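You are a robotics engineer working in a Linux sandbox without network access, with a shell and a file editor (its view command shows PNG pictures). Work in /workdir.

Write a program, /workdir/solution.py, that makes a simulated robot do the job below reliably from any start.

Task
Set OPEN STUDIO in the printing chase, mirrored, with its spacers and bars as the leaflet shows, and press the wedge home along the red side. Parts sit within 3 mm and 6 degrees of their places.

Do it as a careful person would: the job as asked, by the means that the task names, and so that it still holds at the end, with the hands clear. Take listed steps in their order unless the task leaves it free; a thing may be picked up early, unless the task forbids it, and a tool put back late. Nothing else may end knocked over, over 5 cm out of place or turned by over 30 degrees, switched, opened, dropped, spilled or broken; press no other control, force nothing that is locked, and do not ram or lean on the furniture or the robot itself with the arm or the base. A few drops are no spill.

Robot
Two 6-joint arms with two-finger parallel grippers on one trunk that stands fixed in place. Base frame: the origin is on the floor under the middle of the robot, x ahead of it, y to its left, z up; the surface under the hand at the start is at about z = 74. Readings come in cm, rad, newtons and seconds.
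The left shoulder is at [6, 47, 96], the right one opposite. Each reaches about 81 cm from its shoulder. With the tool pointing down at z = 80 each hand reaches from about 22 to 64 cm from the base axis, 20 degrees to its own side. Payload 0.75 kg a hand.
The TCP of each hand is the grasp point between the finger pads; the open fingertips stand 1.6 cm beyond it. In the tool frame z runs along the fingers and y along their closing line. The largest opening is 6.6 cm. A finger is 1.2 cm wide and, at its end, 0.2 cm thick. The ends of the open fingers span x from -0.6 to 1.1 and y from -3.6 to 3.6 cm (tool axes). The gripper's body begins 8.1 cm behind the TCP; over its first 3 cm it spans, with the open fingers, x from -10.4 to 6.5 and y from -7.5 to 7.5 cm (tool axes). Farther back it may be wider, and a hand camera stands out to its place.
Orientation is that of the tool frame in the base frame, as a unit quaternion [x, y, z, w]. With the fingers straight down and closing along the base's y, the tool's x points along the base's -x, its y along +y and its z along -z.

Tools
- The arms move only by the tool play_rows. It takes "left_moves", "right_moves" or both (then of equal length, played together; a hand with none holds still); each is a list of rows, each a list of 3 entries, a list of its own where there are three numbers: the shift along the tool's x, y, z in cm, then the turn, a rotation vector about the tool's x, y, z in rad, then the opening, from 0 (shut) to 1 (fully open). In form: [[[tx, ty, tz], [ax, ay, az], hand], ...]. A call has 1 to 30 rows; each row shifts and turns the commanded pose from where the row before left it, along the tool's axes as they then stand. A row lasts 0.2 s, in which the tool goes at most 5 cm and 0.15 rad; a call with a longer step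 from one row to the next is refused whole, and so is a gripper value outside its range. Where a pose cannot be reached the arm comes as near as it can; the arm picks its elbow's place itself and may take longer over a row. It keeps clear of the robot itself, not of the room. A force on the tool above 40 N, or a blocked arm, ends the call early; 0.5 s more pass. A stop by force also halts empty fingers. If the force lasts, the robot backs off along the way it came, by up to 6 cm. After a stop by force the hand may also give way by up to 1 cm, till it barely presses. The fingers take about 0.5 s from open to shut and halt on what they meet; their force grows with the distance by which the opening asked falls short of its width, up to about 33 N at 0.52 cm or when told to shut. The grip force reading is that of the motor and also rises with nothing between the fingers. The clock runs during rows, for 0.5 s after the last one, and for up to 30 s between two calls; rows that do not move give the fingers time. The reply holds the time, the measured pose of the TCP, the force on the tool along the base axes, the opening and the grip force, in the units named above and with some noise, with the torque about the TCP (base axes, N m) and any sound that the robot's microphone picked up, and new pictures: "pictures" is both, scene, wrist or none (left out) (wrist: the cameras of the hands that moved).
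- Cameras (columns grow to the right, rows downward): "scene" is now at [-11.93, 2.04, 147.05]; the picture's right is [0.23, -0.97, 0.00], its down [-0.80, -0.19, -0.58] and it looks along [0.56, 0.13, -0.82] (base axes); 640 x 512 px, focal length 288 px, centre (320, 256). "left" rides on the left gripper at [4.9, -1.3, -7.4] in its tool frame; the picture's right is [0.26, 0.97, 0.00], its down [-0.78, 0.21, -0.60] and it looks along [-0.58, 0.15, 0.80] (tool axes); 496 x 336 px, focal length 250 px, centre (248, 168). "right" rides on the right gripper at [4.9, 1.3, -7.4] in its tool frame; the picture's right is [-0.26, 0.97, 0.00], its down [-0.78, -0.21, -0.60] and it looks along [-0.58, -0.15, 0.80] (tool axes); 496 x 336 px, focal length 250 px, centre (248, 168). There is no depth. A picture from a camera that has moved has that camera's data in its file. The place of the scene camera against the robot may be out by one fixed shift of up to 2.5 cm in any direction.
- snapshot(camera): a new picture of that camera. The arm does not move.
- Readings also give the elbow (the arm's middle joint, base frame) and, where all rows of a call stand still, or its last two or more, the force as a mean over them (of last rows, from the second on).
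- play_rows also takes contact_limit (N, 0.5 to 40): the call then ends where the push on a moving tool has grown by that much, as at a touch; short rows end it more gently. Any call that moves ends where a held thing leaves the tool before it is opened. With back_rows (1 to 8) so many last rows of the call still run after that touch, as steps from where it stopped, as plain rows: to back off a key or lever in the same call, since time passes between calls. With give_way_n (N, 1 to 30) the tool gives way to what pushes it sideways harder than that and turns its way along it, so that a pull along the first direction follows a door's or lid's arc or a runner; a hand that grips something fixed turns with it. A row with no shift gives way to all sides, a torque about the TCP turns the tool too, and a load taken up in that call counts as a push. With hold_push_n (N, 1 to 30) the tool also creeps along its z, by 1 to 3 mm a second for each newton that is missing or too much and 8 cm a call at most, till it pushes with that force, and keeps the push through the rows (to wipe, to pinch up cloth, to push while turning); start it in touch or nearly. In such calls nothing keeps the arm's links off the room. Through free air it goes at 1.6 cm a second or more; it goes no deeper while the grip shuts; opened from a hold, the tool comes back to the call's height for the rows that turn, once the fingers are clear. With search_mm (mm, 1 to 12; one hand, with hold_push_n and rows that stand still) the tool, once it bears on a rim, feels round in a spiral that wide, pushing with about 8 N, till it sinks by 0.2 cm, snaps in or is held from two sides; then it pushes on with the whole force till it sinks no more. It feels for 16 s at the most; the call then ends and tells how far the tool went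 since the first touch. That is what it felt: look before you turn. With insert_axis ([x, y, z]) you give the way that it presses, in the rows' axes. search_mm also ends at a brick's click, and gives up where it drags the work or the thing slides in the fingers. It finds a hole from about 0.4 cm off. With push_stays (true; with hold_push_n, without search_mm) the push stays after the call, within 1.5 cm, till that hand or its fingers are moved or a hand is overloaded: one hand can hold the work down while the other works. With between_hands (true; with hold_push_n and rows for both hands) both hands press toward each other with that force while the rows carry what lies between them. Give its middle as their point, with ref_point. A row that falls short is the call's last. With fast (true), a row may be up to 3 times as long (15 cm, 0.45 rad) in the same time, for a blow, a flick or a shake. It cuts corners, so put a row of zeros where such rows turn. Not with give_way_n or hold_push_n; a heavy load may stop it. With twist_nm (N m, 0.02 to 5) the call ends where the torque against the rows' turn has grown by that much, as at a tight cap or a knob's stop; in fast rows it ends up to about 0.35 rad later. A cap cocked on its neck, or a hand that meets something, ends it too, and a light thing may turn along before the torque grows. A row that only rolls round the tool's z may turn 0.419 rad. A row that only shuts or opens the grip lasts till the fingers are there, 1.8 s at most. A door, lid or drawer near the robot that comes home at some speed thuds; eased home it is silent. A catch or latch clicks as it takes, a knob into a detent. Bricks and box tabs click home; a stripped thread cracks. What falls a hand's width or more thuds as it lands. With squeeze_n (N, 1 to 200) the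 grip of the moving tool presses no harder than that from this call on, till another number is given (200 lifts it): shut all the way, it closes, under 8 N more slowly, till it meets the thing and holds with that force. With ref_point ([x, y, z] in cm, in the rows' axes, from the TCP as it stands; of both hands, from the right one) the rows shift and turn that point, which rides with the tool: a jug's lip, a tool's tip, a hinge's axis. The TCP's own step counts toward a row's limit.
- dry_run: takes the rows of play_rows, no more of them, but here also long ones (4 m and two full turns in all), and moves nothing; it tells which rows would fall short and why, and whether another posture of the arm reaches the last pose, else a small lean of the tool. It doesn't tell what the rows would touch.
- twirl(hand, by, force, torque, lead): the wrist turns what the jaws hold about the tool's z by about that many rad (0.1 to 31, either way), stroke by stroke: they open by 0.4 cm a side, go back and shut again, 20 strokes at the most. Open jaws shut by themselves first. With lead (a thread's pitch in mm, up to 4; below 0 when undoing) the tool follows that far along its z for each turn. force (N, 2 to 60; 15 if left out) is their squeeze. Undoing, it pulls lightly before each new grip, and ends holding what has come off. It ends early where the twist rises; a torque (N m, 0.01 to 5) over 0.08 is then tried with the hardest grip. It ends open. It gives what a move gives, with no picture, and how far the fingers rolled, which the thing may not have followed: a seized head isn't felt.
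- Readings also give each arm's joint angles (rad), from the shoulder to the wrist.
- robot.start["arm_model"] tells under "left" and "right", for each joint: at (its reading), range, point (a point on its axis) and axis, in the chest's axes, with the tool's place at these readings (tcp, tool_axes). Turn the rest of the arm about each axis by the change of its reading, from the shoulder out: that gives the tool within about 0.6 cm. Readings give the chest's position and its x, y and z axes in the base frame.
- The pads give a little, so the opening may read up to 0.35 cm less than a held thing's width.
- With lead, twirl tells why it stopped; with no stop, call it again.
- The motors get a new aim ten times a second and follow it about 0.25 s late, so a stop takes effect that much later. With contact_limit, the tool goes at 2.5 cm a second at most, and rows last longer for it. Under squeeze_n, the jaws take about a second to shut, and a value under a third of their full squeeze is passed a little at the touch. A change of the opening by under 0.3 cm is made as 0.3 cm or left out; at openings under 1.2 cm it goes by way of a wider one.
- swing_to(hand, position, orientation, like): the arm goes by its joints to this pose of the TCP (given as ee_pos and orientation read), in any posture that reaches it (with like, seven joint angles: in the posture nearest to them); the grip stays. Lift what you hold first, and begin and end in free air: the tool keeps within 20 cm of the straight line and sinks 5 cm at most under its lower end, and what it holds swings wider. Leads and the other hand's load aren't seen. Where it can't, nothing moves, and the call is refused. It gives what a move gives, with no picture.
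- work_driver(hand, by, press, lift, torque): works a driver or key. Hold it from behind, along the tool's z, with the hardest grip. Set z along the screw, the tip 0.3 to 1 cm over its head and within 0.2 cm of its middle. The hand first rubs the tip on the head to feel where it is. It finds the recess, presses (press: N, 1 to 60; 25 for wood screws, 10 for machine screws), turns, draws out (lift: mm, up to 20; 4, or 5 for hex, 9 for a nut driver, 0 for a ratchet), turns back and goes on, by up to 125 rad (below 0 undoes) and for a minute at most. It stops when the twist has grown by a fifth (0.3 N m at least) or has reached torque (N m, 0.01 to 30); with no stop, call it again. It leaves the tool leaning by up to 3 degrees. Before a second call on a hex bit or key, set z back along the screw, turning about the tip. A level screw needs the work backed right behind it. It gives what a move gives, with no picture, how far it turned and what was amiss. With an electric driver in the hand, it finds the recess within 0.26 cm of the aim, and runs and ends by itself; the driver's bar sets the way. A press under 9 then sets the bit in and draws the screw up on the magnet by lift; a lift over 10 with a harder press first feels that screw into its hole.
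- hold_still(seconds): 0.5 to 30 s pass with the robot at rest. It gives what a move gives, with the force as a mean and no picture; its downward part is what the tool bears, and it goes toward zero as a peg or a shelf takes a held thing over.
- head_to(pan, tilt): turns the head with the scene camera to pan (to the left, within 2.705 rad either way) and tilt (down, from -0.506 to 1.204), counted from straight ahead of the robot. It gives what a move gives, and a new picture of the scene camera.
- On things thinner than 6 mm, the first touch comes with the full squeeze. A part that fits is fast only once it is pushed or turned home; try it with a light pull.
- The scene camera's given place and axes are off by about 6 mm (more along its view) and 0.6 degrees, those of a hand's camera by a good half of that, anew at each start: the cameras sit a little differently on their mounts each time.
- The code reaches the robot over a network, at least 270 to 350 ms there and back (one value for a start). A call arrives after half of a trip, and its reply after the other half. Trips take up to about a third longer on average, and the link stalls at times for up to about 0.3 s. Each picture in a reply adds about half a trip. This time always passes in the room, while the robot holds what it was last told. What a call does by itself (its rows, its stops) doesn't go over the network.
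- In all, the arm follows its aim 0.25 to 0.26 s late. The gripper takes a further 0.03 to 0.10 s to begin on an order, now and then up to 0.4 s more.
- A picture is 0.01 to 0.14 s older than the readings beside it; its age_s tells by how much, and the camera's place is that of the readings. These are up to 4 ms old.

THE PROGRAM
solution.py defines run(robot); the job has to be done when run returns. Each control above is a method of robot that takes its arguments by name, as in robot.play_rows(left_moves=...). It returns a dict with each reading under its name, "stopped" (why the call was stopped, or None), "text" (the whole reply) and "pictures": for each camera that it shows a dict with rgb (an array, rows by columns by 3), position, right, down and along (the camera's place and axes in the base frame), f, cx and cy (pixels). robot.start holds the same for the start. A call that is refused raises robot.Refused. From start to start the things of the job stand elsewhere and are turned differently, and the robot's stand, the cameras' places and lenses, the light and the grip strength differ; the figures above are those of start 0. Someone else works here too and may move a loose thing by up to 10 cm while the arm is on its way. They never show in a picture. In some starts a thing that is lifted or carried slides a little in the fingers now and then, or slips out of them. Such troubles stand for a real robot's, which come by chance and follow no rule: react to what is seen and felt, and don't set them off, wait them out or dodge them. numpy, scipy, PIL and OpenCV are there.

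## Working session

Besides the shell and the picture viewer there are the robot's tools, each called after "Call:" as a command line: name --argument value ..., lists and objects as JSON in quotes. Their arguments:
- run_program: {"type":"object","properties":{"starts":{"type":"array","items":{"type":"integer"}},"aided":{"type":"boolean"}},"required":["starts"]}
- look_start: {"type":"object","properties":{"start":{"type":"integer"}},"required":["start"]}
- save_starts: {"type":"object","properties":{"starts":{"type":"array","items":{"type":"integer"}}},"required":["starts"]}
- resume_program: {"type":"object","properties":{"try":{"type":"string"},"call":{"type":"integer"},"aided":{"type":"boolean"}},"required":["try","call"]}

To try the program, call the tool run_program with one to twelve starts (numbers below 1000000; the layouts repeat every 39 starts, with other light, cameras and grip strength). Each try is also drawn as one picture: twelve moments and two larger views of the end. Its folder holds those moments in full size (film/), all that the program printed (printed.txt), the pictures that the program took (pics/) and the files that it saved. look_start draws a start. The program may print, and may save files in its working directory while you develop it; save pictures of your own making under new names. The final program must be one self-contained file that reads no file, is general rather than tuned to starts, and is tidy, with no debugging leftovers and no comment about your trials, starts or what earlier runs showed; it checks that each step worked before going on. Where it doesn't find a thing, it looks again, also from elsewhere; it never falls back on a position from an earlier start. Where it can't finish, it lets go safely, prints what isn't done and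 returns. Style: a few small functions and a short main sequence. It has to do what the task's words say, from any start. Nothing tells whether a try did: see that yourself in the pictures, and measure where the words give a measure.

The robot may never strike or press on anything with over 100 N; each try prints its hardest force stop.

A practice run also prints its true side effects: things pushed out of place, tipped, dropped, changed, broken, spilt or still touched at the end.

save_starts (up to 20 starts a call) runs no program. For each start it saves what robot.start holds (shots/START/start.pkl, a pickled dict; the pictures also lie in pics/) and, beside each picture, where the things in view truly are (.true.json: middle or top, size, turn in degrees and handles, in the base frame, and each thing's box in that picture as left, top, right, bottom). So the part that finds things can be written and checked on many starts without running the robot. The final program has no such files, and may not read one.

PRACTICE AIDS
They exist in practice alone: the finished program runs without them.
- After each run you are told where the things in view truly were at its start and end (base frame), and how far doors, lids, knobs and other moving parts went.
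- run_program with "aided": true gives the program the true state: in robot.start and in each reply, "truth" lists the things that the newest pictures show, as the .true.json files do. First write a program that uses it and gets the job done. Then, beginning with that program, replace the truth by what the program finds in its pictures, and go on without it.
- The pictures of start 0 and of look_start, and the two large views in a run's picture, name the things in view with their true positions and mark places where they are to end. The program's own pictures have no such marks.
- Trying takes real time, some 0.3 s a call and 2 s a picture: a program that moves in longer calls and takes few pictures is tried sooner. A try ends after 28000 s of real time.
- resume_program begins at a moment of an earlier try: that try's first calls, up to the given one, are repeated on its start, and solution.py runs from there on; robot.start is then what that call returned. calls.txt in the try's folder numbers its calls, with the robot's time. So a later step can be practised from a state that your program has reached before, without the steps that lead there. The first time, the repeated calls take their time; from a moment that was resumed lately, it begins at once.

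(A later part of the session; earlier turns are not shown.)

```bash
cd /workdir && cat src/p8_work.py
```

```text
# ---------------------------------------------------------------- picking up and putting down

PRESS = 0.25                                        # how far a part is sent beyond what it is to touch
TOP_FELT = 1.27                                     # least opening on the wedge's top in a light pinch
PATIENCE = 150                                      # pictures spent on one aim at the most
FINGER_ROOM = dict(bar=1.25, I=0.85, wedge=0.15)    # how far short of its slot a part is let go


def hover_over(move, thing):
    """Look at a thing from just over its grip, and once more if it is not quite where it was thought."""
    hand, world = move.hand, move.hand.world
    hand.opening, world.focus = OPENING, thing
    for _ in range(2):
        planned = thing.pose
        hand.travel(approach(thing.pose, move.grip, [HOVER])[0])
        hand.see()
        if thing.seen < world.count or thing not in world.things:
            thing.misses = max(thing.misses, 1)
            raise Trouble(f"the {thing.kind} is not where it was")
        change = twist_between(planned, thing.pose)
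        if norm(change[3:]) > 0.4 or not hand.reaches(thing.pose @ move.grip):
            raise Trouble(f"the {thing.kind} lies otherwise than it seemed")
        if norm(change[:3]) < 1:
            break


def pick(move, thing, squeeze=200):
    """Go down over a thing and take it."""
    hand, world = move.hand, move.hand.world
    hover_over(move, thing)
    tightness, hand.opening = way_in(hand, thing, move.grip, move.width)
    if tightness >= NEVER:
        raise Trouble(f"no room for the fingers beside the {thing.kind}")
    hover, near, grip = approach(thing.pose, move.grip, (HOVER, 1.5, 0))
    try:
        hand.settle(near, 0.12)
        if thing.kind == "wedge" and thing.upright:
            check_foot(move, thing)
        hand.settle(grip, 0.12)
        hand.take(thing, move.width, squeeze)
    except Trouble:
        thing.cramped, thing.gauged = thing.fallen and world.in_chase(thing), False
        thing.failures.append(hover)
        hand.line(hover)
        raise


def check_load(hand):
    """Take a picture and make sure that the thing is still in the fingers."""
    hand.see()
    if abs(hand.width - hand.held_width) > 0.4 or hand.held.seen < hand.world.count:
        raise Trouble(f"the {hand.held.kind} does not sit in the fingers as it should")


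def check_foot(move, wedge):
    """Pinch the very edge of a wedge that seems to be upright, for its narrow foot looks much like its top."""
    hand, opening = move.hand, move.hand.opening
    for pose in approach(wedge.pose, move.grip, GRIP_DEPTH["wedge"] - np.arange(-0.6, 0.7, 0.3)):
        hand.settle(pose)
        hand.set_opening(0, squeeze_n=10)
        width = hand.width
        note("!foot", width, inv(wedge.pose) @ hand.pose @ inv(FROM_TIPS))
        hand.set_opening(opening)
        if width > 0.7:
            wedge.detail = np.inf       # no picture is to overrule what was felt
            break
    if 0.7 < width < TOP_FELT:
        wedge.pose = wedge.pose @ turn(X, np.pi)
        if hand.other.held:
            hand.other.grasp = hand.other.grasp @ turn(X, np.pi)
        raise Trouble("the wedge has its foot on the other side")


def withdraw(hand):
    """Rise from what the fingers have let go or pushed, and look at it."""
    hand.rise(HOVER)
    hand.opening = OPENING
    hand.rise(2.5)
    return hand.see()


def put_down(hand, target):
    """Carry the held thing to a pose on the table, let go and look at it."""
    thing, planned = hand.held, hand.grasp
    hand.travel(shift(HOVER * Z) @ target @ inv(planned))
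    hand.see()
    pose = target @ inv(hand.grasp)
    if not (hand.reaches(pose) and hand.clearance(pose[None], hand_balls(OPENING))[0] > 0):
        pose = target @ inv(planned)
        pose[2, 3] += TABLE + 0.1 + thing.shape.height(pose @ hand.grasp) - (pose @ hand.grasp)[2, 3]
    hand.line(shift(0.6 * Z) @ pose)
    hand.line(pose, learn=False)
    hand.release(1.0)
    if abs(hand.pose[2, 1]) > 0.4:      # one finger is under the thing
        hand.rise(2, -hand.pose[:3, 2])
    withdraw(hand)


def stow(hand):
    """Put the held thing down on the nearest free place, the way up that suits the grip."""
    thing, level = hand.held, levelled(DOWN @ hand.grasp)
    thing.staged = False
    spots = free_spots(hand.world, thing, shift(-level[:3, 3]) @ level)
    spots[:, 2, 3] += 0.1
    poses = spots @ inv(hand.grasp)
    costs = reach_cost(hand, poses) + 0.05 * norm(spots[:, :3, 3] - thing.position, axis=1)
    balls = hand_balls(round(hand.held_width + 1.2, 1))
    clear = (k for k in np.argsort(costs)[:(costs < NEVER).sum()] if hand.clearance(poses[k][None], balls)[0] > 0.1)
    for k in itertools.islice(clear, 0, 60, 4):
        with contextlib.suppress(NoWay):
            return put_down(hand, spots[k])
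    raise Trouble(f"no free place for the {thing.kind}")


def restage(world, thing):
    """Move a thing to where it is easier to take to its seat."""
    world.focus = thing
    move = plan_staging(world, thing, work_place(world) @ dict(layout())[thing.kind])
    note("!stage", thing, thing.pose, move.hand, move.cost, move.target)
    if move.cost >= NEVER or thing.cramped:
        return drag(world, thing)
    move.hand.make_way()
    pick(move, thing)
    move.hand.rise(HOVER)
    put_down(move.hand, move.target)
    thing.staged = True


def gauge(world, spacer):
    """Feel how wide a spacer is, for it looks the same when it lies on its side."""
    grips, widths, costs = grip_choices(spacer.kind, spacer.pose)
    move = cheapest(world, spacer, (grips, widths, costs + NEVER * (widths > 2)), lambda *_: (0, None))
    if move.cost > 4:
        return restage(world, spacer)
    move.hand.make_way()
    pick(move, spacer, squeeze=10)
    note("!gauge", spacer, move.hand.width, move.width)
    if (move.hand.width > 1.71) != (move.width > 1.75):
        spacer.pose = spacer.pose @ turn(Y, np.pi / 2)
    move.hand.release(1)
    move.hand.rise(HOVER)
    spacer.gauged = True


def hand_over(move, seat):
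    """Pass the held wedge to the other hand, which takes it by its top; gives that hand's move to the seat."""
    giver, wedge, world = move.hand, move.hand.held, move.hand.world
    note("!handover", wedge.pose, move.hand, move.cost, move.grip, move.target)
    giver.travel(move.target @ inv(giver.grasp))
    check_load(giver)
    wedge.held = False
    world.reset(wedge, wedge.pose, TUMBLED * (1.5, 1.5, 2, 0.5, 0.5, 0.5))
    move = plan_seating(world, wedge, seat)
    note("!taking", wedge.pose, move.hand, move.cost, move.grip)
    if move.cost >= NEVER:
        raise Trouble("the other hand cannot take the wedge")
    move.hand.out = True
    pick(move, wedge)
    giver.release(1.5)
    giver.rise(4, -giver.pose[:3, 2])
    giver.park()
    return move


def recover(world):
    """Get the hands free and empty, should a step have gone wrong."""
    for hand in world.hands:
        if hand.held and hand.width < hand.held_width - 0.4:
            thing = hand.held
            note("!dropped", thing, thing.pose)
            hand.release(1)
            thing.misses = 1
        if hand.out and hand.pose[2, 3] < TABLE + 5:
            hand.rise(HOVER)
    for hand in world.hands:
        if hand.held:
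            hand.make_way()
            stow(hand)


def persist(aim, tries, step, world, *arguments):
    """Repeat a step till it tells that its aim is met, or till the tries or the patience are used up."""
    cause, count, last = "too many steps", None, world.count + PATIENCE
    for _ in range(tries):
        if world.count > last:
            break
        try:
            recover(world)
            if count == world.count and world.focus:    # the last try saw nothing new, so look from another side
                look(world, world.focus.position, 12 + 1.5 * world.focus.shape.radius, RANDOM.normal(-0.1, 0.3, 3) + Z)
            count = world.count
            if step(world, *arguments):
                return
        except (Trouble, ValueError, world.robot.Refused) as trouble:
            note("!trouble", trouble, "" if isinstance(trouble, Trouble) else traceback.format_exc())
            cause = trouble
            world.doubt()
    raise Trouble(f"could not {aim} ({cause})")


# ---------------------------------------------------------------- pushing with the fingertips

def reach_in(world, path, opening, **manner):
    """Start the fingertips on a path in the chase's frame; gives the hand and its poses from the third on."""
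    cost, hand, poses = plan_push(world, np.array(path), opening, **manner)
    if cost > NEVER / 2:
        raise Trouble("no hand reaches there")
    hand.make_way()
    hand.opening = OPENING
    hand.travel(world.chase.pose @ poses[0])
    hand.see()
    guide = manner.get("touched", world.chase)
    if guide.seen < world.count - 1:
        see_chase(world)
        raise Trouble(f"the {guide.kind} was out of sight")
    poses = world.chase.pose @ poses
    hand.set_opening(opening)
    hand.settle(poses[1])
    return hand, poses[2:]


def see_chase(world):
    """Look at the chase where it should be, or else search for it."""
    place = world.chase.position
    hand, picture = look(world, place, 22)
    if not (picture and world.shown("chase")):
        find_chase(world, hand or world.hands[0], place)


def in_the_way(world, goal):
    """The loose parts that the chase would run into on its way to a goal."""
    way = twist_between(world.chase.pose, goal)
    lane = Solids([(SHAPES["chase"], nudged(world.chase.pose, way * share)) for share in (0.5, 1)])
    return [thing for thing in world.loose() if lane.distance(apply(thing.pose, thing.shape.corners)).min() < 1.5]


def slide(hand, end, goal, down=0):
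    """Move the chase to a goal with a hand that has to go to a pose for that, and ease off."""
    hand.shove(end, down)
    hand.world.slide_chase(shift((hand.pose[:3, 3] - end[:3, 3]) * (1, 1, 0)) @ goal, 0.7)
    hand.ease(0 * Z)


def draw_chase(world):
    """Take the empty chase by its red wall and draw it to the work place; True once it is there."""
    see_chase(world)
    goal, wall = work_place(world), shift(0, -INNER[1] - 0.6, FLOOR + 0.35)
    note("!chase", world.chase.pose, goal)
    if norm(twist_between(world.chase.pose, goal) * (1, 0.4, 0, 0, 0, 10)) < 1.4:
        return True
    if obstacles := in_the_way(world, goal):
        return restage(world, obstacles[0])
    path = [shift(5 * Z) @ wall, shift(1.5 * Z) @ wall, wall, inv(world.chase.pose) @ goal @ wall]
    hand, (grip, end) = reach_in(world, path, 3.4, steady=True)
    hand.settle(grip, 0.2)
    hand.set_opening(0, squeeze_n=200)
    if hand.width > 0.7:
        slide(hand, end, goal)
    hand.set_opening(3.4)
    hand.rise(5)
    return False


def push_chase(world):
    """Push the chase back to where it stood, with two fingertips on its red wall; True once it is there."""
    see_chase(world)
    goal, wall = shift(-0.5 * X) @ world.home, shift(0, -INNER[1] - 1.9, 0.6 - RIM)
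    note("!chase", world.chase.pose, goal)
    if world.chase.position[0] > goal[0, 3] - 1.5:
        return True
    if obstacles := in_the_way(world, goal):
        return restage(world, obstacles[0])
    before, there = wall @ shift(-0.9 * Y), inv(world.chase.pose) @ goal @ wall
    path = [shift(5 * Z) @ before, shift(1.6 * Z) @ before, before, there, there @ shift(2 * Y)]
    hand, (down, end, _) = reach_in(world, path, OPENING, facing=turn(Z, np.pi / 2) @ turn(Y, -0.39))
    hand.line(down)
    slide(hand, end, goal, down=3)
    hand.rise(0.9, 0.5 * Z - X)
    hand.rise(5)
    return False


def drag(world, thing):
    """Press the shut fingertips on a thing that cannot be gripped, and slide it to where it has more room."""
    way, top = roomier_place(world, thing), thing.position + thing.shape.height(thing.pose) * Z
    stations = top + np.outer((4, 1, 0), Z)
    path = shift(apply(inv(world.chase.pose), np.r_[stations, [top + way * (1 + 0.3 / norm(way))]]))
    facing = min((turn(Z, angle) for angle in rad([0, 90, 45, 135])),
                 key=lambda facing: plan_push(world, path, 0, facing, True, thing)[0])
    note("!drag", thing, thing.pose, way)
    hand, poses = reach_in(world, path, 0, facing=facing, steady=True, touched=thing)
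    touch, end = shift(-0.4 * Z) @ poses
    hand.line(touch, stride=0.4, learn=False)
    hand.shove(end, down=2)
    hand.ease(0 * Z)
    thing.cramped = False
    world.reset(thing, shift(way) @ thing.pose, TUMBLED * (2, 2, 0.5, 0.5, 0.5, 1.5))
    withdraw(hand)


def misfit(world, thing, slot):
    """Shift and turn of a part from its slot, in the chase's frame."""
    twists = [twist_between(slot, inv(world.chase.pose) @ pose) for pose in thing.pose @ thing.shape.alike]
    return min(twists, key=lambda twist: norm(twist[3:]))


def sits(world, thing, slot):
    """Whether a part is on the chase's floor and near enough to its slot to be pushed home."""
    limits = dict(bar=(0.45, 2.0, 0.3, 0.3, 0.04, 0.12), wedge=(0.45, 0.6, 0.9, 0.3, 0.05, 0.05),
                  I=(1.2, 1.15, 0.35, 0.2, 0.25, 0.3))
    near = np.abs(misfit(world, thing, slot)) < limits.get(thing.kind, (1.2, 0.8, 0.35, 0.2, 0.25, 0.3))
    return near.all() and thing.misses < 2


def check_part(hand, thing):
    """Rise from a part in the chase, and see from there and from the red side how it lies."""
    first = withdraw(hand)
    _, second = look(hand.world, thing.position, 11 + 1.3 * thing.shape.radius, (-0.8, 0, 1), [hand, hand.other])
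    hand.world.examine(thing, first, second or first)


def push_bar(world, bar, slot):
    """Push a bar up against its row with the back of one finger, nearer to the end that lags."""
    off = misfit(world, bar, slot)
    x, home = -np.clip(100 * off[5], -3, 3), slot[1, 3] - bar.shape.half[1]
    start = home + off[1] + x * off[5] - 0.75
    stations = (start, 5), (start, 1.45), (start + 1.1, 1.35), (start + 0.6, 0.8), (home - 0.1, 0.85), (home - 1, 1)
    hand, poses = reach_in(world, shift([(x, y - 2, FLOOR + z) for y, z in stations]), 4.0)
    for pose in poses:
        hand.line(pose, stride=0.4, learn=False)
    world.slide_chase(world.chase.pose, 0.2)
    world.lodge(bar, slot @ shift(0, -0.1, 0))
    withdraw(hand)
    note("!pushed", bar, misfit(world, bar, slot), bar.seen == world.count, true_misfit(bar.kind, slot))


def press_wedge(world, wedge, slot):
    """Press straight down on the wedge with the shut fingertips, harder and harder, till it snaps home."""
    off = misfit(world, wedge, slot)
    top = (RANDOM.uniform(-3, 3) * wedge.pressed, off[1], wedge.shape.half[2] + max(off[2], 0))
    hand, (touch,) = reach_in(world, slot @ shift(top + np.outer((4, 0.7, 0), Z)), 0, lean_cost=1)
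    hand.line(touch, learn=False)
    wedge.pressed = True
    for force in range(6, 40, 4):
        pressed = hand.bear(touch, -force * Z)
        note("!press", force, inv(world.chase.pose) @ hand.pose @ inv(FROM_TIPS), hand.reply[hand.name + "_wrist_force"])
        if world.snapped or not pressed or norm((hand.pose - touch)[:3, 3] * (1, 0.5, 0.6)) > 0.5:
            break
    hand.ease(0 * Z)
    world.lodge(wedge, slot @ shift(0, -0.15, 0.05))
    check_part(hand, wedge)
    note("!pressed", misfit(world, wedge, slot), wedge.seen == world.count, true_misfit("wedge", slot))


# ---------------------------------------------------------------- setting the parts

def seat_of(kind, slot):
    """Where in the chase a part is let go."""
    return slot @ shift(0, -FINGER_ROOM.get(kind, 0), 0)


def way_to_seat(world, hand, seat, lift):
    """Poses in the chase's frame that bring the held part down beside its seat, then up against its neighbours."""
    half, (x, y, _) = hand.held.shape.half, seat[:3, 3]
    if half[0] > 4:         # a long part goes in one end first
        end = shift(half[0] * hand.side, 0, -half[2])
        tilted, side = seat @ end @ turn(Y, 0.09 * hand.side) @ inv(end), hand.side * X
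        return [shift(-0.3 * side + 2.7 * Z) @ tilted, shift(-0.3 * side + 0.5 * Z) @ tilted,
                shift((0.15 + PRESS) * side + 0.5 * Z) @ tilted, shift(0.2 * side + lift * Z) @ seat]
    outlines = [apply(inv(world.chase.pose) @ part.pose, part.shape.corners) for part in world.things if part.placed]
    edge = min([corners[:, 0].min() for corners in outlines if abs(corners[:, 1].mean() - y) < 1.2], default=INNER[0])
    left = np.clip(edge - half[0] - x, -1.5, 0) - 0.42
    steps = [(left, -0.45, 2.7), (left, -0.45, lift + 0.1), (PRESS, PRESS, lift)]
    if x - half[0] < 1 - INNER[0]:      # the last of a row meets its neighbour while still over the rim
        steps[1:] = (left, -0.45, 1.65), (PRESS, -0.45, 1.55), (PRESS, -0.45, lift), (0, -0.1, lift)
    elif half[0] < 0.7:                 # a narrow letter would tip if it fell, so it is stood on the floor
        steps = [(left, -0.1, 2.7), (left, -0.1, 0.4), (0.15, 0, 0.25), (PRESS, 0, -PRESS)]
    return list(shift(steps) @ seat)


def line_up(world, move, seat, turned):
    """Hover over a seat and see how the held part sits in the fingers; gives the hand's poses from there on."""
    hand, thing = move.hand, move.hand.held
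    for attempt in range(3):
        hover = world.chase.pose @ way_to_seat(world, hand, seat, 0)[0] @ turned @ inv(hand.grasp)
        if attempt and norm(twist_between(hand.pose, hover) * (1, 1, 1, 8, 8, 8)) < 0.8:
            break
        hand.make_way()
        hand.travel(hover)
        check_load(hand)
        if not (attempt or world.shown("chase")):
            see_chase(world)
    to_hand = turned @ inv(hand.grasp)
    seated = world.chase.pose @ seat @ to_hand
    lift = min(lift_needed(hand, thing, seated, move.width, gap) + more for gap, more in ((0.1, 0), (-0.05, 0.4)))
    poses = world.chase.pose @ np.array(way_to_seat(world, hand, seat, min(lift, 1))) @ to_hand
    if lift >= NEVER or not hand.reaches(poses).all():
        raise Trouble(f"the {thing.kind} cannot be set with this grip")
    return poses


def seat_part(world, move, seat):
    """Take the held part to its seat, pack it against its neighbours and let go."""
    hand, thing = move.hand, move.hand.held
    poses = line_up(world, move, seat, inv(world.chase.pose @ seat) @ move.target)
    for pose in poses[:2]:
        hand.settle(pose)
    for pose in poses[2:]:
        hand.line(pose, stride=0.4, learn=False)
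        note("pushed", inv(world.chase.pose) @ thing.pose, hand.reply[hand.name + "_wrist_force"])
    push = (poses[-1] - poses[-2])[:3, 3] * (1, 1, 0)
    hand.ease(-0.16 * push / norm(push) - 0.06 * Z)
    note("eased", inv(world.chase.pose) @ thing.pose, hand.reply[hand.name + "_wrist_force"])
    hand.release(0.5)
    world.slide_chase(world.chase.pose, 0.1)
    world.lodge(thing, seat @ shift(-0.1 * (thing.shape.radius < 4), -0.05, 0.05))
    check_part(hand, thing)


def fetch(world, kind, slot):
    """Take one step toward having a part of this kind in its slot."""
    seat = seat_of(kind, slot)
    loose = [thing for thing in world.all(kind) if not thing.placed]
    if not any(thing.sure for thing in loose):
        traces = [thing for thing in (*loose, world.focus) if thing and thing.kind == kind]
        return search(world, [kind], traces[0].position if traces else world.home[:3, 3])
    strays = [thing for thing in world.loose() if thing.sure and world.in_chase(thing)]
    if strays and (len(strays) > 1 or strays[0].kind != kind):
        return restage(world, max(strays, key=lambda thing: thing.position @ (0, 1, 9)))
    choices = [thing for thing in strays or loose if thing.sure]
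    plan = plan_handover if kind == "wedge" and not choices[0].upright else plan_seating
    move, thing = min(((plan(world, thing, world.chase.pose @ seat), thing) for thing in choices),
                      key=lambda pair: pair[0].cost)
    if kind == "spacer" and not thing.gauged:
        return gauge(world, thing)
    if move.cost > (NEVER - 1 if thing.staged else 6):
        return restage(world, thing)
    move.hand.make_way()
    pick(move, thing)
    move.hand.rise(HOVER)
    if plan is plan_handover:
        move = hand_over(move, world.chase.pose @ seat)
    world.snapped = False
    seat_part(world, move, seat)
    note("!set", thing, move.hand, move.cost, misfit(world, thing, slot), thing.seen == world.count, true_misfit(kind, slot))
    return world.forme.append(thing)


def check_row(world):
    """Count a part that does not sit in the row being set as loose again, and those after it too."""
    first = max([number + 1 for number, thing in enumerate(world.forme[:-1]) if thing.kind == "bar"], default=0)
    for number, (thing, (_, slot)) in enumerate(zip(world.forme, layout())):
        note("!earlier" if not sits(world, thing, slot) else "", thing, thing.misses, misfit(world, thing, slot))
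        if number >= first and not sits(world, thing, slot):
            for later in world.forme[number:]:
                later.placed = later.gauged = False
            del world.forme[number:]
            return


def set_part(world, number):
    """Work on a part of the forme; True once it sits in its slot, a bar against its row, the wedge home."""
    checkpoint(world)
    if world.snapped and len(world.forme) == len(layout()):
        return True
    check_row(world)
    if len(world.forme) <= number:
        return fetch(world, *layout()[len(world.forme)])
    thing, (kind, slot) = world.forme[number], layout()[number]
    if kind == "bar" and misfit(world, thing, slot)[1] < -0.33:
        return push_bar(world, thing, slot)
    return press_wedge(world, thing, slot) if kind == "wedge" else True


def withdraw_arms(world):
    """Put down whatever is still held and move both hands clear of the work."""
    recover(world)
    for hand in sorted(world.hands, key=lambda hand: not hand.out):
        hand.park()
    return True


# ---------------------------------------------------------------- the job

def fill_chase(world):
    """Find the things, bring the chase within easy reach and set the parts in the leaflet's order."""
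    persist("find the things", 3, survey, world)
    persist("draw the chase nearer", 12, draw_chase, world)
    for number, (kind, _) in enumerate(layout()):
        persist(f"set the {kind}, part {number + 1} of {len(layout())}", 24, set_part, world, number)


def return_chase(world):
    """Push the chase back to its place, and see that the wedge has stayed home."""
    if world.home is not None:
        persist("push the chase back", 8, push_chase, world)
    if len(world.forme) == len(layout()):
        persist("keep the wedge home", 6, set_part, world, len(layout()) - 1)


def clear_hands(world):
    persist("move the hands clear", 3, withdraw_arms, world)


def run(robot):
    world = World(robot)
    for work in (fill_chase, return_chase, clear_hands):
        try:
            work(world)
        except Exception as trouble:        # whatever has failed, the hands are still to be cleared
            note("!failed", traceback.format_exc())
            print(f"Not done: {trouble}.")
```

Call:
run_program --starts '[139,111,150,160,165,172,176,178,187,191,161,163]' --aided true

```text
start 139: the program ran to its end; ended at 1693 s after 741 calls; force stops 0; side effects: none; picture: runs/047_start139/film.png
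truly, at the start (base frame, cm): printing chase middle [52.2, 4.0, 74.8], turned -90.0 degrees; metal spacer middle [46.1, -9.2, 75.6], turned -123.0 degrees; letter o block middle [55.9, 27.0, 76.0], turned -90.0 degrees; letter p block middle [36.1, 17.3, 75.2], turned -1.0 degrees; letter e block middle [65.8, 30.2, 75.2], turned -170.0 degrees; letter n block middle [46.5, 40.8, 75.2], turned -138.0 degrees; metal spacer middle [45.6, -25.5, 74.8], turned -79.0 degrees; spacing bar middle [58.4, -15.7, 75.6], turned -90.0 degrees; letter s block middle [37.2, 27.0, 75.2], turned 116.0 degrees; letter t block middle [55.9, 16.9, 76.0], turned -90.0 degrees; letter u block middle [48.5, 24.2, 76.0], turned -90.0 degrees; letter d block middle [40.4, 39.7, 75.2], turned -44.0 degrees; letter i block middle [61.9, 32.6, 74.6], turned -121.0 degrees; letter o block middle [42.2, 19.2, 75.2], turned 3.0 degrees; spacing bar middle [54.3, -15.7, 75.6], turned -90.0 degrees; locking wedge middle [50.3, -15.7, 76.1], turned -90.0 degrees
truly, at the end (base frame, cm): printing chase middle [51.9, 3.7, 74.8], turned -90.0 degrees; metal spacer middle [55.9, 9.7, 75.2], turned 90.0 degrees; letter o block middle [50.8, 9.1, 75.6], turned 90.0 degrees; letter p block middle [55.9, 2.7, 75.6], turned -90.0 degrees; letter e block middle [55.9, 4.9, 75.6], turned -90.0 degrees; letter n block middle [55.9, 7.4, 75.6], turned 90.0 degrees; metal spacer middle [56.0, -2.2, 75.2], turned -90.0 degrees; spacing bar middle [48.3, 3.8, 75.2], turned -89.0 degrees; letter s block middle [50.9, -2.0, 75.6], turned -90.0 degrees; letter t block middle [50.8, 0.2, 75.6], turned -90.0 degrees; letter u block middle [50.8, 2.6, 75.6], turned -89.0 degrees; letter d block middle [50.8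, 5.2, 75.6], turned -89.0 degrees; letter i block middle [50.8, 7.1, 75.6], turned -89.0 degrees; letter o block middle [55.9, 0.1, 75.6], turned 90.0 degrees; spacing bar middle [53.4, 3.8, 75.2], turned -90.0 degrees; locking wedge middle [46.7, 3.7, 75.8], turned -89.0 degrees
 737 !resync [ 0.   -0.01 -0.01 -0.01  0.01  0.01]
calls 742 pics 115 real 1981s cpu 142s clock 1692

start 111: the program ran to its end; ended at 1761 s after 751 calls; force stops 0; side effects: none; picture: runs/047_start111/film.png
truly, at the start (base frame, cm): printing chase middle [42.2, -1.5, 74.8], turned -92.0 degrees; metal spacer middle [33.7, -16.7, 75.4], turned -87.0 degrees; letter o block middle [45.4, 20.4, 76.0], turned 117.0 degrees; letter p block middle [38.5, 11.9, 76.0], turned -90.0 degrees; letter e block middle [43.8, 13.1, 76.0], turned -167.0 degrees; letter n block middle [40.6, 36.4, 75.2], turned -6.0 degrees; metal spacer middle [30.9, -23.5, 74.8], turned 49.0 degrees; spacing bar middle [48.4, -20.7, 75.6], turned -90.0 degrees; letter s block middle [38.5, 26.7, 76.0], turned -90.0 degrees; letter t block middle [51.2, 24.1, 75.2], turned -171.0 degrees; letter u block middle [38.7, 16.4, 76.0], turned 57.0 degrees; letter d block middle [32.1, 37.0, 75.2], turned -55.0 degrees; letter i block middle [55.8, 23.5, 75.2], turned -178.0 degrees; letter o block middle [32.7, 16.1, 75.6], turned -38.0 degrees; spacing bar middle [44.3, -20.7, 75.6], turned -90.0 degrees; locking wedge middle [40.9, -27.1, 75.5], turned -95.0 degrees
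truly, at the end (base frame, cm): printing chase middle [43.3, -2.0, 74.8], turned -92.0 degrees; metal spacer middle [47.5, 3.8, 75.2], turned 88.0 degrees; letter o block middle [42.4, 3.4, 75.6], turned -92.0 degrees; letter p block middle [47.3, -3.3, 75.6], turned -92.0 degrees; letter e block middle [47.4, -1.1, 75.6], turned -92.0 degrees; letter n block middle [47.4, 1.4, 75.6], turned 88.0 degrees; metal spacer middle [47.2, -8.1, 75.2], turned -92.0 degrees; spacing bar middle [39.7, -1.9, 75.2], turned -92.0 degrees; letter s block middle [42.1, -7.7, 75.6], turned 88.0 degrees; letter t block middle [42.1, -5.5, 75.6], turned -92.0 degrees; letter u block middle [42.2, -3.1, 75.6], turned -92.0 degrees; letter d block middle [42.3, -0.5, 75.6], turned -92.0 degrees; letter i block middle [42.3, 1.4, 75.6], turned 88.0 degrees; letter o block middle [47.2, -5.9, 75.6], turned 88.0 degrees; spacing bar middle [44.8, -2.1, 75.2], turned 88.0 degrees; locking wedge middle [38.1, -1.9, 75.8], turned -92.0 degrees
 648 !trouble the wedge has its foot on the other side 
calls 752 pics 138 real 2210s cpu 180s clock 1761

start 150: the program ran to its end; ended at 1570 s after 669 calls; force stops 0; side effects: none; picture: runs/047_start150/film.png
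truly, at the start (base frame, cm): printing chase middle [42.2, -1.5, 74.8], turned -92.0 degrees; metal spacer middle [33.7, -16.7, 75.4], turned -87.0 degrees; letter o block middle [45.4, 20.4, 76.0], turned 117.0 degrees; letter p block middle [38.5, 11.9, 76.0], turned -90.0 degrees; letter e block middle [43.8, 13.1, 76.0], turned -167.0 degrees; letter n block middle [40.6, 36.4, 75.2], turned -6.0 degrees; metal spacer middle [30.9, -23.5, 74.8], turned 49.0 degrees; spacing bar middle [48.4, -20.7, 75.6], turned -90.0 degrees; letter s block middle [38.5, 26.7, 76.0], turned -90.0 degrees; letter t block middle [51.2, 24.1, 75.2], turned -171.0 degrees; letter u block middle [38.7, 16.4, 76.0], turned 57.0 degrees; letter d block middle [32.1, 37.0, 75.2], turned -55.0 degrees; letter i block middle [55.8, 23.5, 75.2], turned -178.0 degrees; letter o block middle [32.7, 16.1, 75.6], turned -38.0 degrees; spacing bar middle [44.3, -20.7, 75.6], turned -90.0 degrees; locking wedge middle [40.9, -27.1, 75.5], turned -95.0 degrees
truly, at the end (base frame, cm): printing chase middle [41.9, -2.0, 74.8], turned -92.0 degrees; metal spacer middle [46.1, 3.9, 75.2], turned -92.0 degrees; letter o block middle [41.0, 3.5, 75.6], turned -92.0 degrees; letter p block middle [45.9, -3.3, 75.6], turned -92.0 degrees; letter e block middle [46.0, -1.0, 75.6], turned -92.0 degrees; letter n block middle [46.1, 1.4, 75.6], turned 88.0 degrees; metal spacer middle [45.8, -8.1, 75.2], turned -92.0 degrees; spacing bar middle [38.3, -1.8, 75.2], turned -92.0 degrees; letter s block middle [40.7, -7.7, 75.6], turned 88.0 degrees; letter t block middle [40.8, -5.4, 75.6], turned -92.0 degrees; letter u block middle [40.8, -3.0, 75.6], turned -92.0 degrees; letter d block middle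 [40.9, -0.5, 75.6], turned -92.0 degrees; letter i block middle [41.0, 1.5, 75.6], turned 88.0 degrees; letter o block middle [45.9, -5.8, 75.6], turned 88.0 degrees; spacing bar middle [43.4, -2.0, 75.2], turned -92.0 degrees; locking wedge middle [36.8, -1.8, 75.8], turned -92.0 degrees
 548 !cut short stopped in row 2 (left hand): the held thing left the tool; the commanded pose is now the meas
 551 !trouble the left hand has met something 
 576 !resync [ 0.   -0.02 -0.01 -0.01  0.    0.01]
calls 670 pics 110 real 1913s cpu 126s clock 1570

start 160: the program ran to its end; ended at 1610 s after 708 calls; force stops 0; side effects: none; picture: runs/047_start160/film.png
truly, at the start (base frame, cm): printing chase middle [52.2, 4.1, 74.8], turned -88.0 degrees; metal spacer middle [46.2, -11.7, 75.6], turned 0.0 degrees; letter o block middle [55.9, 27.0, 76.0], turned -90.0 degrees; letter p block middle [39.2, 18.0, 75.2], turned -73.0 degrees; letter e block middle [65.9, 30.3, 75.2], turned 17.0 degrees; letter n block middle [34.2, 36.9, 75.2], turned -30.0 degrees; metal spacer middle [43.9, -20.6, 75.4], turned -149.0 degrees; spacing bar middle [58.4, -15.7, 75.6], turned -90.0 degrees; letter s block middle [48.5, 31.7, 76.0], turned -90.0 degrees; letter t block middle [55.9, 16.9, 76.0], turned -90.0 degrees; letter u block middle [45.3, 22.3, 76.0], turned 37.0 degrees; letter d block middle [55.1, 36.7, 76.0], turned 159.0 degrees; letter i block middle [50.5, 17.3, 76.0], turned 174.0 degrees; letter o block middle [43.6, 28.6, 75.6], turned -90.0 degrees; spacing bar middle [54.3, -15.7, 75.6], turned -90.0 degrees; locking wedge middle [50.0, -19.7, 75.5], turned 88.0 degrees
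truly, at the end (base frame, cm): printing chase middle [52.2, 4.8, 74.8], turned -88.0 degrees; metal spacer middle [56.4, -1.0, 75.2], turned 92.0 degrees; letter o block middle [50.9, 10.2, 75.6], turned 92.0 degrees; letter p block middle [56.3, 3.9, 75.6], turned -88.0 degrees; letter e block middle [56.2, 6.1, 75.6], turned -88.0 degrees; letter n block middle [56.1, 8.6, 75.6], turned 92.0 degrees; metal spacer middle [56.0, 10.9, 75.2], turned 92.0 degrees; spacing bar middle [48.6, 4.7, 75.2], turned -88.0 degrees; letter s block middle [51.3, -1.0, 75.6], turned 92.0 degrees; letter t block middle [51.2, 1.3, 75.6], turned -88.0 degrees; letter u block middle [51.2, 3.7, 75.6], turned -88.0 degrees; letter d block middle [51.1, 6.2, 75.6], turned -88.0 degrees; letter i block middle [51.0, 8.2, 75.6], turned -88.0 degrees; letter o block middle [56.4, 1.3, 75.6], turned 92.0 degrees; spacing bar middle [53.7, 4.9, 75.2], turned -88.0 degrees; locking wedge middle [47.0, 4.6, 75.8], turned 92.0 degrees
 220 !trouble the N is not where it was 
 409 !trouble the left hand has met something 
calls 709 pics 109 real 1977s cpu 130s clock 1610

start 165: the program ran to its end; ended at 1571 s after 692 calls; force stops 0; side effects: none; picture: runs/047_start165/film.png
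truly, at the start (base frame, cm): printing chase middle [57.2, 4.0, 74.8], turned -90.0 degrees; metal spacer middle [51.2, -11.7, 75.6], turned 0.0 degrees; letter o block middle [60.9, 27.0, 76.0], turned -90.0 degrees; letter p block middle [45.5, 14.7, 75.2], turned 101.0 degrees; letter e block middle [71.9, 31.3, 75.2], turned -29.0 degrees; letter n block middle [63.2, 38.8, 75.6], turned 5.0 degrees; metal spacer middle [47.6, -18.1, 74.9], turned 17.0 degrees; spacing bar middle [63.4, -15.7, 75.6], turned -90.0 degrees; letter s block middle [43.6, 26.2, 75.2], turned 15.0 degrees; letter t block middle [58.8, 17.5, 76.0], turned 75.0 degrees; letter u block middle [47.1, 20.7, 75.2], turned -176.0 degrees; letter d block middle [58.3, 40.2, 75.2], turned -179.0 degrees; letter i block middle [58.2, 22.4, 76.0], turned -153.0 degrees; letter o block middle [53.5, 20.5, 76.0], turned -90.0 degrees; spacing bar middle [59.3, -15.7, 75.6], turned -90.0 degrees; locking wedge middle [44.6, -18.5, 74.7], turned 87.0 degrees
truly, at the end (base frame, cm): printing chase middle [57.0, 4.2, 74.8], turned -90.0 degrees; metal spacer middle [61.1, -1.8, 75.2], turned 90.0 degrees; letter o block middle [55.9, 9.6, 75.6], turned 90.0 degrees; letter p block middle [61.1, 3.1, 75.6], turned -90.0 degrees; letter e block middle [61.0, 5.4, 75.6], turned -90.0 degrees; letter n block middle [61.0, 7.8, 75.6], turned -90.0 degrees; metal spacer middle [61.0, 10.2, 75.2], turned 90.0 degrees; spacing bar middle [53.4, 4.2, 75.2], turned -90.0 degrees; letter s block middle [56.0, -1.5, 75.6], turned 90.0 degrees; letter t block middle [56.0, 0.7, 75.6], turned -90.0 degrees; letter u block middle [56.0, 3.1, 75.6], turned -90.0 degrees; letter d block middle [55.9, 5.7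, 75.6], turned -90.0 degrees; letter i block middle [55.9, 7.6, 75.6], turned 90.0 degrees; letter o block middle [61.1, 0.6, 75.6], turned -90.0 degrees; spacing bar middle [58.5, 4.2, 75.2], turned -90.0 degrees; locking wedge middle [51.9, 4.1, 75.8], turned -90.0 degrees
 587 !trouble the wedge lies otherwise than it seemed 
calls 693 pics 109 real 1893s cpu 126s clock 1571

start 172: the program ran to its end; ended at 2756 s after 1290 calls; force stops 1, the hardest at 40 N; side effects: none; picture: runs/047_start172/film.png
truly, at the start (base frame, cm): printing chase middle [57.3, 7.7, 74.8], turned -91.0 degrees; metal spacer middle [47.3, -5.7, 74.9], turned 166.0 degrees; letter o block middle [60.9, 32.0, 76.0], turned -90.0 degrees; letter p block middle [43.2, 18.6, 75.2], turned 180.0 degrees; letter e block middle [60.9, 25.5, 76.0], turned -90.0 degrees; letter n block middle [50.0, 37.6, 76.0], turned 177.0 degrees; metal spacer middle [56.6, -14.4, 75.6], turned 150.0 degrees; spacing bar middle [63.4, -10.7, 75.6], turned -90.0 degrees; letter s block middle [41.5, 31.5, 75.2], turned 3.0 degrees; letter t block middle [58.1, 21.6, 76.0], turned 92.0 degrees; letter u block middle [47.7, 25.7, 75.5], turned 36.0 degrees; letter d block middle [42.6, 44.9, 75.2], turned 136.0 degrees; letter i block middle [70.6, 34.8, 75.2], turned 12.0 degrees; letter o block middle [53.5, 25.5, 76.0], turned -90.0 degrees; spacing bar middle [63.2, -21.7, 74.8], turned 174.0 degrees; locking wedge middle [44.5, -19.7, 74.7], turned -113.0 degrees
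truly, at the end (base frame, cm): printing chase middle [56.8, 7.3, 74.8], turned -91.0 degrees; metal spacer middle [59.5, 13.3, 75.2], turned -90.0 degrees; letter o block middle [54.2, 12.8, 75.6], turned 90.0 degrees; letter p block middle [59.7, 6.2, 75.6], turned -91.0 degrees; letter e block middle [59.7, 8.4, 75.6], turned -91.0 degrees; letter n block middle [59.5, 10.9, 75.6], turned 90.0 degrees; metal spacer middle [59.4, 1.3, 75.2], turned -90.0 degrees; spacing bar middle [39.2, -30.6, 74.8], turned 133.0 degrees; letter s block middle [53.6, 1.6, 75.6], turned 90.0 degrees; letter t block middle [53.9, 3.9, 75.6], turned -90.0 degrees; letter u block middle [54.3, 6.3, 75.6], turned -90.0 degrees; letter d block middle [54.4, 10.1, 75.6], turned 90.0 degrees; letter i block middle [54.4, 8.2, 75.6], turned -90.0 degrees; letter o block middle [59.4, 3.6, 75.6], turned -91.0 degrees; spacing bar middle [56.9, 7.3, 75.2], turned -90.0 degrees; locking wedge middle [44.5, -19.7, 74.7], turned -113.0 degrees
 506 !cut short stopped in row 1 (left hand): the force on the tool passed its limit at 40 N (the readings are
 511 !resync [-0.01 -0.02 -0.   -0.    0.01  0.  ]
 513 !earlier I#13 0 [ 0.3  -0.75  0.28 -0.   -0.43  0.01]
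 573 !trouble the left hand has met something 
1257 !failed Traceback (most recent call last):
  File "solution.py", line 2322, in run
    work(world)
    ~~
Not done: could not set the bar, part 14 of 15 (too many steps).
calls 1291 pics 219 real 3314s cpu 231s clock 2755

start 176: the program ran to its end; ended at 1531 s after 645 calls; force stops 0; side effects: none; picture: runs/047_start176/film.png
truly, at the start (base frame, cm): printing chase middle [57.2, 9.0, 74.8], turned -90.0 degrees; metal spacer middle [51.4, -2.5, 75.6], turned 31.0 degrees; letter o block middle [71.1, 35.9, 75.2], turned 157.0 degrees; letter p block middle [53.5, 21.9, 76.0], turned -90.0 degrees; letter e block middle [60.9, 25.5, 76.0], turned -90.0 degrees; letter n block middle [42.7, 41.2, 75.2], turned -97.0 degrees; metal spacer middle [50.8, -7.9, 75.6], turned 103.0 degrees; spacing bar middle [63.4, -10.7, 75.6], turned -90.0 degrees; letter s block middle [40.4, 26.3, 75.2], turned 67.0 degrees; letter t block middle [60.9, 21.8, 76.0], turned -90.0 degrees; letter u block middle [53.5, 29.2, 76.0], turned -90.0 degrees; letter d block middle [58.1, 46.3, 75.2], turned 96.0 degrees; letter i block middle [60.9, 28.6, 76.0], turned -90.0 degrees; letter o block middle [47.0, 25.3, 75.2], turned 148.0 degrees; spacing bar middle [59.3, -10.7, 75.6], turned -90.0 degrees; locking wedge middle [55.4, -15.2, 75.5], turned 84.0 degrees
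truly, at the end (base frame, cm): printing chase middle [56.4, 9.1, 74.8], turned -90.0 degrees; metal spacer middle [60.5, 3.1, 75.2], turned 90.0 degrees; letter o block middle [55.4, 14.5, 75.6], turned -90.0 degrees; letter p block middle [60.5, 8.0, 75.6], turned -90.0 degrees; letter e block middle [60.5, 10.2, 75.6], turned -90.0 degrees; letter n block middle [60.5, 12.7, 75.6], turned 90.0 degrees; metal spacer middle [60.5, 15.1, 75.2], turned 90.0 degrees; spacing bar middle [52.8, 9.0, 75.2], turned -90.0 degrees; letter s block middle [55.4, 3.3, 75.6], turned 90.0 degrees; letter t block middle [55.4, 5.6, 75.6], turned -90.0 degrees; letter u block middle [55.4, 8.0, 75.6], turned -90.0 degrees; letter d block middle [55.4, 10.5, 75.6], turned -90.0 degrees; letter i block middle [55.4, 12.5, 75.6], turned -90.0 degrees; letter o block middle [60.5, 5.4, 75.6], turned -90.0 degrees; spacing bar middle [57.9, 9.0, 75.2], turned -90.0 degrees; locking wedge middle [51.3, 9.0, 75.8], turned -90.0 degrees
 445 !trouble the O is not where it was 
calls 646 pics 111 real 1836s cpu 124s clock 1531

start 178: the program ran to its end; ended at 1637 s after 690 calls; force stops 0; side effects: none; picture: runs/047_start178/film.png
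truly, at the start (base frame, cm): printing chase middle [52.2, 4.0, 74.8], turned -90.0 degrees; metal spacer middle [46.1, -9.2, 75.6], turned -123.0 degrees; letter o block middle [55.9, 27.0, 76.0], turned -90.0 degrees; letter p block middle [36.1, 17.3, 75.2], turned -1.0 degrees; letter e block middle [65.8, 30.2, 75.2], turned -170.0 degrees; letter n block middle [46.5, 40.8, 75.2], turned -138.0 degrees; metal spacer middle [45.6, -25.5, 74.8], turned -79.0 degrees; spacing bar middle [58.4, -15.7, 75.6], turned -90.0 degrees; letter s block middle [37.2, 27.0, 75.2], turned 116.0 degrees; letter t block middle [55.9, 16.9, 76.0], turned -90.0 degrees; letter u block middle [48.5, 24.2, 76.0], turned -90.0 degrees; letter d block middle [40.4, 39.7, 75.2], turned -44.0 degrees; letter i block middle [61.9, 32.6, 74.6], turned -121.0 degrees; letter o block middle [42.2, 19.2, 75.2], turned 3.0 degrees; spacing bar middle [54.3, -15.7, 75.6], turned -90.0 degrees; locking wedge middle [50.3, -15.7, 76.1], turned -90.0 degrees
truly, at the end (base frame, cm): printing chase middle [51.5, 4.3, 74.8], turned -90.0 degrees; metal spacer middle [55.5, -1.7, 75.2], turned -90.0 degrees; letter o block middle [50.5, 9.7, 75.6], turned 90.0 degrees; letter p block middle [55.6, 3.1, 75.6], turned -90.0 degrees; letter e block middle [55.6, 5.4, 75.6], turned -90.0 degrees; letter n block middle [55.6, 7.8, 75.6], turned 90.0 degrees; metal spacer middle [55.6, 10.2, 75.2], turned 90.0 degrees; spacing bar middle [47.9, 4.3, 75.2], turned -90.0 degrees; letter s block middle [50.4, -1.5, 75.6], turned -90.0 degrees; letter t block middle [50.5, 0.8, 75.6], turned -90.0 degrees; letter u block middle [50.5, 3.2, 75.6], turned -90.0 degrees; letter d block middle [50.5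, 5.7, 75.6], turned -90.0 degrees; letter i block middle [50.5, 7.7, 75.6], turned -90.0 degrees; letter o block middle [55.6, 0.6, 75.6], turned -90.0 degrees; spacing bar middle [53.0, 4.3, 75.2], turned -90.0 degrees; locking wedge middle [46.4, 4.3, 75.8], turned -90.0 degrees
 403 !trouble the left hand has met something 
calls 691 pics 115 real 1959s cpu 142s clock 1637

start 187: the program ran to its end; ended at 1785 s after 761 calls; force stops 0; side effects: none; picture: runs/047_start187/film.png
truly, at the start (base frame, cm): printing chase middle [57.4, 9.0, 74.8], turned -88.0 degrees; metal spacer middle [51.2, -6.7, 75.6], turned 0.0 degrees; letter o block middle [71.0, 38.2, 75.2], turned 131.0 degrees; letter p block middle [41.8, 16.2, 75.2], turned -58.0 degrees; letter e block middle [62.7, 31.9, 76.0], turned -84.0 degrees; letter n block middle [44.3, 42.9, 75.2], turned 172.0 degrees; metal spacer middle [44.9, -14.5, 74.8], turned -99.0 degrees; spacing bar middle [63.4, -10.7, 75.6], turned -90.0 degrees; letter s block middle [41.1, 24.2, 75.2], turned -88.0 degrees; letter t block middle [60.9, 21.8, 76.0], turned -90.0 degrees; letter u block middle [53.5, 29.2, 76.0], turned -90.0 degrees; letter d block middle [60.8, 46.7, 75.2], turned -22.0 degrees; letter i block middle [60.9, 28.6, 76.0], turned -90.0 degrees; letter o block middle [53.5, 25.5, 76.0], turned -90.0 degrees; spacing bar middle [59.3, -10.7, 75.6], turned -90.0 degrees; locking wedge middle [45.4, -19.8, 75.2], turned -179.0 degrees
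truly, at the end (base frame, cm): printing chase middle [56.9, 9.5, 74.8], turned -88.0 degrees; metal spacer middle [60.8, 15.6, 75.2], turned 92.0 degrees; letter o block middle [55.7, 14.9, 75.6], turned 92.0 degrees; letter p block middle [61.0, 8.5, 75.6], turned -88.0 degrees; letter e block middle [60.9, 10.7, 75.6], turned -88.0 degrees; letter n block middle [60.8, 13.2, 75.6], turned -88.0 degrees; metal spacer middle [61.2, 3.7, 75.2], turned -88.0 degrees; spacing bar middle [53.3, 9.3, 75.2], turned -88.0 degrees; letter s block middle [56.1, 3.7, 75.6], turned 92.0 degrees; letter t block middle [56.0, 6.0, 75.6], turned -88.0 degrees; letter u block middle [55.9, 8.4, 75.6], turned -88.0 degrees; letter d block middle [55.8, 10.9, 75.6], turned -88.0 degrees; letter i block middle [55.8, 12.9, 75.6], turned 92.0 degrees; letter o block middle [61.1, 5.9, 75.6], turned -88.0 degrees; spacing bar middle [58.4, 9.5, 75.2], turned -88.0 degrees; locking wedge middle [51.8, 9.3, 75.8], turned -88.0 degrees
 143 !trouble the right hand has met something 
 529 !trouble the I does not sit in the fingers as it should 
calls 762 pics 126 real 2160s cpu 135s clock 1785

start 191: the program ran to its end; ended at 1617 s after 664 calls; force stops 0; side effects: none; picture: runs/047_start191/film.png
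truly, at the start (base frame, cm): printing chase middle [52.6, 4.9, 74.8], turned -91.0 degrees; metal spacer middle [46.1, -7.7, 75.6], turned -31.0 degrees; letter o block middle [65.8, 27.0, 75.2], turned 86.0 degrees; letter p block middle [36.9, 17.5, 75.2], turned 71.0 degrees; letter e block middle [55.9, 20.5, 76.0], turned -90.0 degrees; letter n block middle [42.8, 32.3, 75.6], turned 105.0 degrees; metal spacer middle [48.9, -25.4, 74.8], turned -87.0 degrees; spacing bar middle [58.4, -15.7, 75.6], turned -90.0 degrees; letter s block middle [48.5, 31.7, 76.0], turned -90.0 degrees; letter t block middle [55.9, 16.8, 76.0], turned -90.0 degrees; letter u block middle [42.9, 19.7, 75.6], turned 77.0 degrees; letter d block middle [55.6, 42.0, 75.2], turned -4.0 degrees; letter i block middle [66.6, 33.3, 75.2], turned -55.0 degrees; letter o block middle [48.5, 20.5, 76.0], turned -90.0 degrees; spacing bar middle [53.9, -12.5, 75.6], turned -84.0 degrees; locking wedge middle [39.8, -22.1, 74.7], turned 65.0 degrees
truly, at the end (base frame, cm): printing chase middle [52.0, 5.1, 74.8], turned -91.0 degrees; metal spacer middle [56.2, 11.0, 75.2], turned -91.0 degrees; letter o block middle [51.1, 10.5, 75.6], turned -91.0 degrees; letter p block middle [56.1, 3.9, 75.6], turned -91.0 degrees; letter e block middle [56.1, 6.2, 75.6], turned -91.0 degrees; letter n block middle [56.2, 8.6, 75.6], turned -91.0 degrees; metal spacer middle [56.0, -0.9, 75.2], turned -91.0 degrees; spacing bar middle [48.4, 5.2, 75.2], turned -91.0 degrees; letter s block middle [50.9, -0.6, 75.6], turned 89.0 degrees; letter t block middle [50.9, 1.6, 75.6], turned -91.0 degrees; letter u block middle [51.0, 4.0, 75.6], turned -91.0 degrees; letter d block middle [51.0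, 6.6, 75.6], turned -91.0 degrees; letter i block middle [51.1, 8.5, 75.6], turned 89.0 degrees; letter o block middle [56.0, 1.4, 75.6], turned 89.0 degrees; spacing bar middle [53.5, 5.2, 75.2], turned -91.0 degrees; locking wedge middle [46.9, 5.2, 75.8], turned -91.0 degrees
 396 !trouble the I cannot be set with this grip 
 547 !cut short stopped in row 2 (left hand): the held thing left the tool; the commanded pose is now the meas
 553 !trouble the left hand has met something 
 579 !resync [ 0.   -0.02 -0.    0.01  0.   -0.01]
calls 665 pics 111 real 1982s cpu 117s clock 1617

start 161: the program ran to its end; ended at 1456 s after 630 calls; force stops 0; side effects: none; picture: runs/047_start161/film.png
truly, at the start (base frame, cm): printing chase middle [52.2, 4.0, 74.8], turned -90.0 degrees; metal spacer middle [45.7, -9.4, 75.6], turned 95.0 degrees; letter o block middle [67.1, 32.9, 75.2], turned 34.0 degrees; letter p block middle [40.4, 18.5, 75.2], turned 119.0 degrees; letter e block middle [55.9, 20.5, 76.0], turned -90.0 degrees; letter n block middle [40.3, 40.3, 75.2], turned 89.0 degrees; metal spacer middle [45.3, -23.6, 75.6], turned 18.0 degrees; spacing bar middle [65.4, -22.7, 75.3], turned -26.0 degrees; letter s block middle [33.9, 19.0, 75.2], turned -61.0 degrees; letter t block middle [55.9, 16.8, 76.0], turned -90.0 degrees; letter u block middle [48.5, 24.2, 76.0], turned -90.0 degrees; letter d block middle [55.1, 38.2, 75.7], turned 58.0 degrees; letter i block middle [55.9, 26.3, 76.0], turned -54.0 degrees; letter o block middle [48.5, 20.5, 76.0], turned -90.0 degrees; spacing bar middle [54.3, -15.7, 75.6], turned -90.0 degrees; locking wedge middle [50.3, -15.7, 76.1], turned -90.0 degrees
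truly, at the end (base frame, cm): printing chase middle [51.6, 3.7, 74.8], turned -90.0 degrees; metal spacer middle [55.7, 9.7, 75.2], turned 90.0 degrees; letter o block middle [50.6, 9.1, 75.6], turned -90.0 degrees; letter p block middle [55.7, 2.6, 75.6], turned -90.0 degrees; letter e block middle [55.7, 4.8, 75.6], turned -90.0 degrees; letter n block middle [55.7, 7.3, 75.6], turned -90.0 degrees; metal spacer middle [55.7, -2.2, 75.2], turned -90.0 degrees; spacing bar middle [48.0, 3.8, 75.2], turned 90.0 degrees; letter s block middle [50.6, -2.0, 75.6], turned 90.0 degrees; letter t block middle [50.6, 0.2, 75.6], turned -90.0 degrees; letter u block middle [50.6, 2.6, 75.6], turned -90.0 degrees; letter d block middle [50.6, 5.2, 75.6], turned -90.0 degrees; letter i block middle [50.6, 7.1, 75.6], turned -90.0 degrees; letter o block middle [55.7, 0.0, 75.6], turned -90.0 degrees; spacing bar middle [53.1, 3.7, 75.2], turned -90.0 degrees; locking wedge middle [46.5, 3.7, 75.8], turned -90.0 degrees
calls 631 pics 108 real 1795s cpu 118s clock 1455

start 163: the program ran to its end; ended at 1654 s after 699 calls; force stops 0; side effects: none; picture: runs/047_start163/film.png
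truly, at the start (base frame, cm): printing chase middle [52.3, 10.0, 74.8], turned -88.0 degrees; metal spacer middle [46.2, -6.7, 75.6], turned 0.0 degrees; letter o block middle [65.8, 35.5, 75.2], turned 5.0 degrees; letter p block middle [38.1, 14.5, 75.2], turned -47.0 degrees; letter e block middle [55.9, 25.5, 76.0], turned -90.0 degrees; letter n block middle [44.4, 45.9, 75.2], turned 53.0 degrees; metal spacer middle [46.6, -17.9, 75.6], turned -97.0 degrees; spacing bar middle [58.4, -10.7, 75.6], turned -90.0 degrees; letter s block middle [48.5, 36.7, 76.0], turned -90.0 degrees; letter t block middle [55.9, 21.9, 76.0], turned -90.0 degrees; letter u block middle [42.7, 28.3, 75.6], turned -120.0 degrees; letter d block middle [35.3, 39.1, 75.2], turned 120.0 degrees; letter i block middle [52.5, 29.5, 76.0], turned 179.0 degrees; letter o block middle [48.5, 25.5, 76.0], turned -90.0 degrees; spacing bar middle [60.2, -20.3, 74.8], turned 1.0 degrees; locking wedge middle [50.3, -10.7, 76.1], turned -90.0 degrees
truly, at the end (base frame, cm): printing chase middle [52.0, 10.4, 74.8], turned -88.0 degrees; metal spacer middle [56.3, 4.6, 75.2], turned 92.0 degrees; letter o block middle [50.7, 15.8, 75.6], turned 92.0 degrees; letter p block middle [56.1, 9.5, 75.6], turned -88.0 degrees; letter e block middle [56.0, 11.7, 75.6], turned -88.0 degrees; letter n block middle [55.9, 14.2, 75.6], turned -88.0 degrees; metal spacer middle [55.8, 16.6, 75.2], turned 92.0 degrees; spacing bar middle [48.4, 10.3, 75.2], turned -88.0 degrees; letter s block middle [51.2, 4.7, 75.6], turned 92.0 degrees; letter t block middle [51.1, 6.9, 75.6], turned -88.0 degrees; letter u block middle [51.0, 9.3, 75.6], turned -88.0 degrees; letter d block middle [50.9,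 11.9, 75.6], turned -88.0 degrees; letter i block middle [50.8, 13.8, 75.6], turned 92.0 degrees; letter o block middle [56.2, 6.9, 75.6], turned -88.0 degrees; spacing bar middle [53.5, 10.5, 75.2], turned 92.0 degrees; locking wedge middle [46.9, 10.2, 75.8], turned -88.0 degrees
 322 !trouble the bar is not where it was 
 534 !trouble the bar lies otherwise than it seemed 
calls 700 pics 121 real 1966s cpu 135s clock 1653
```

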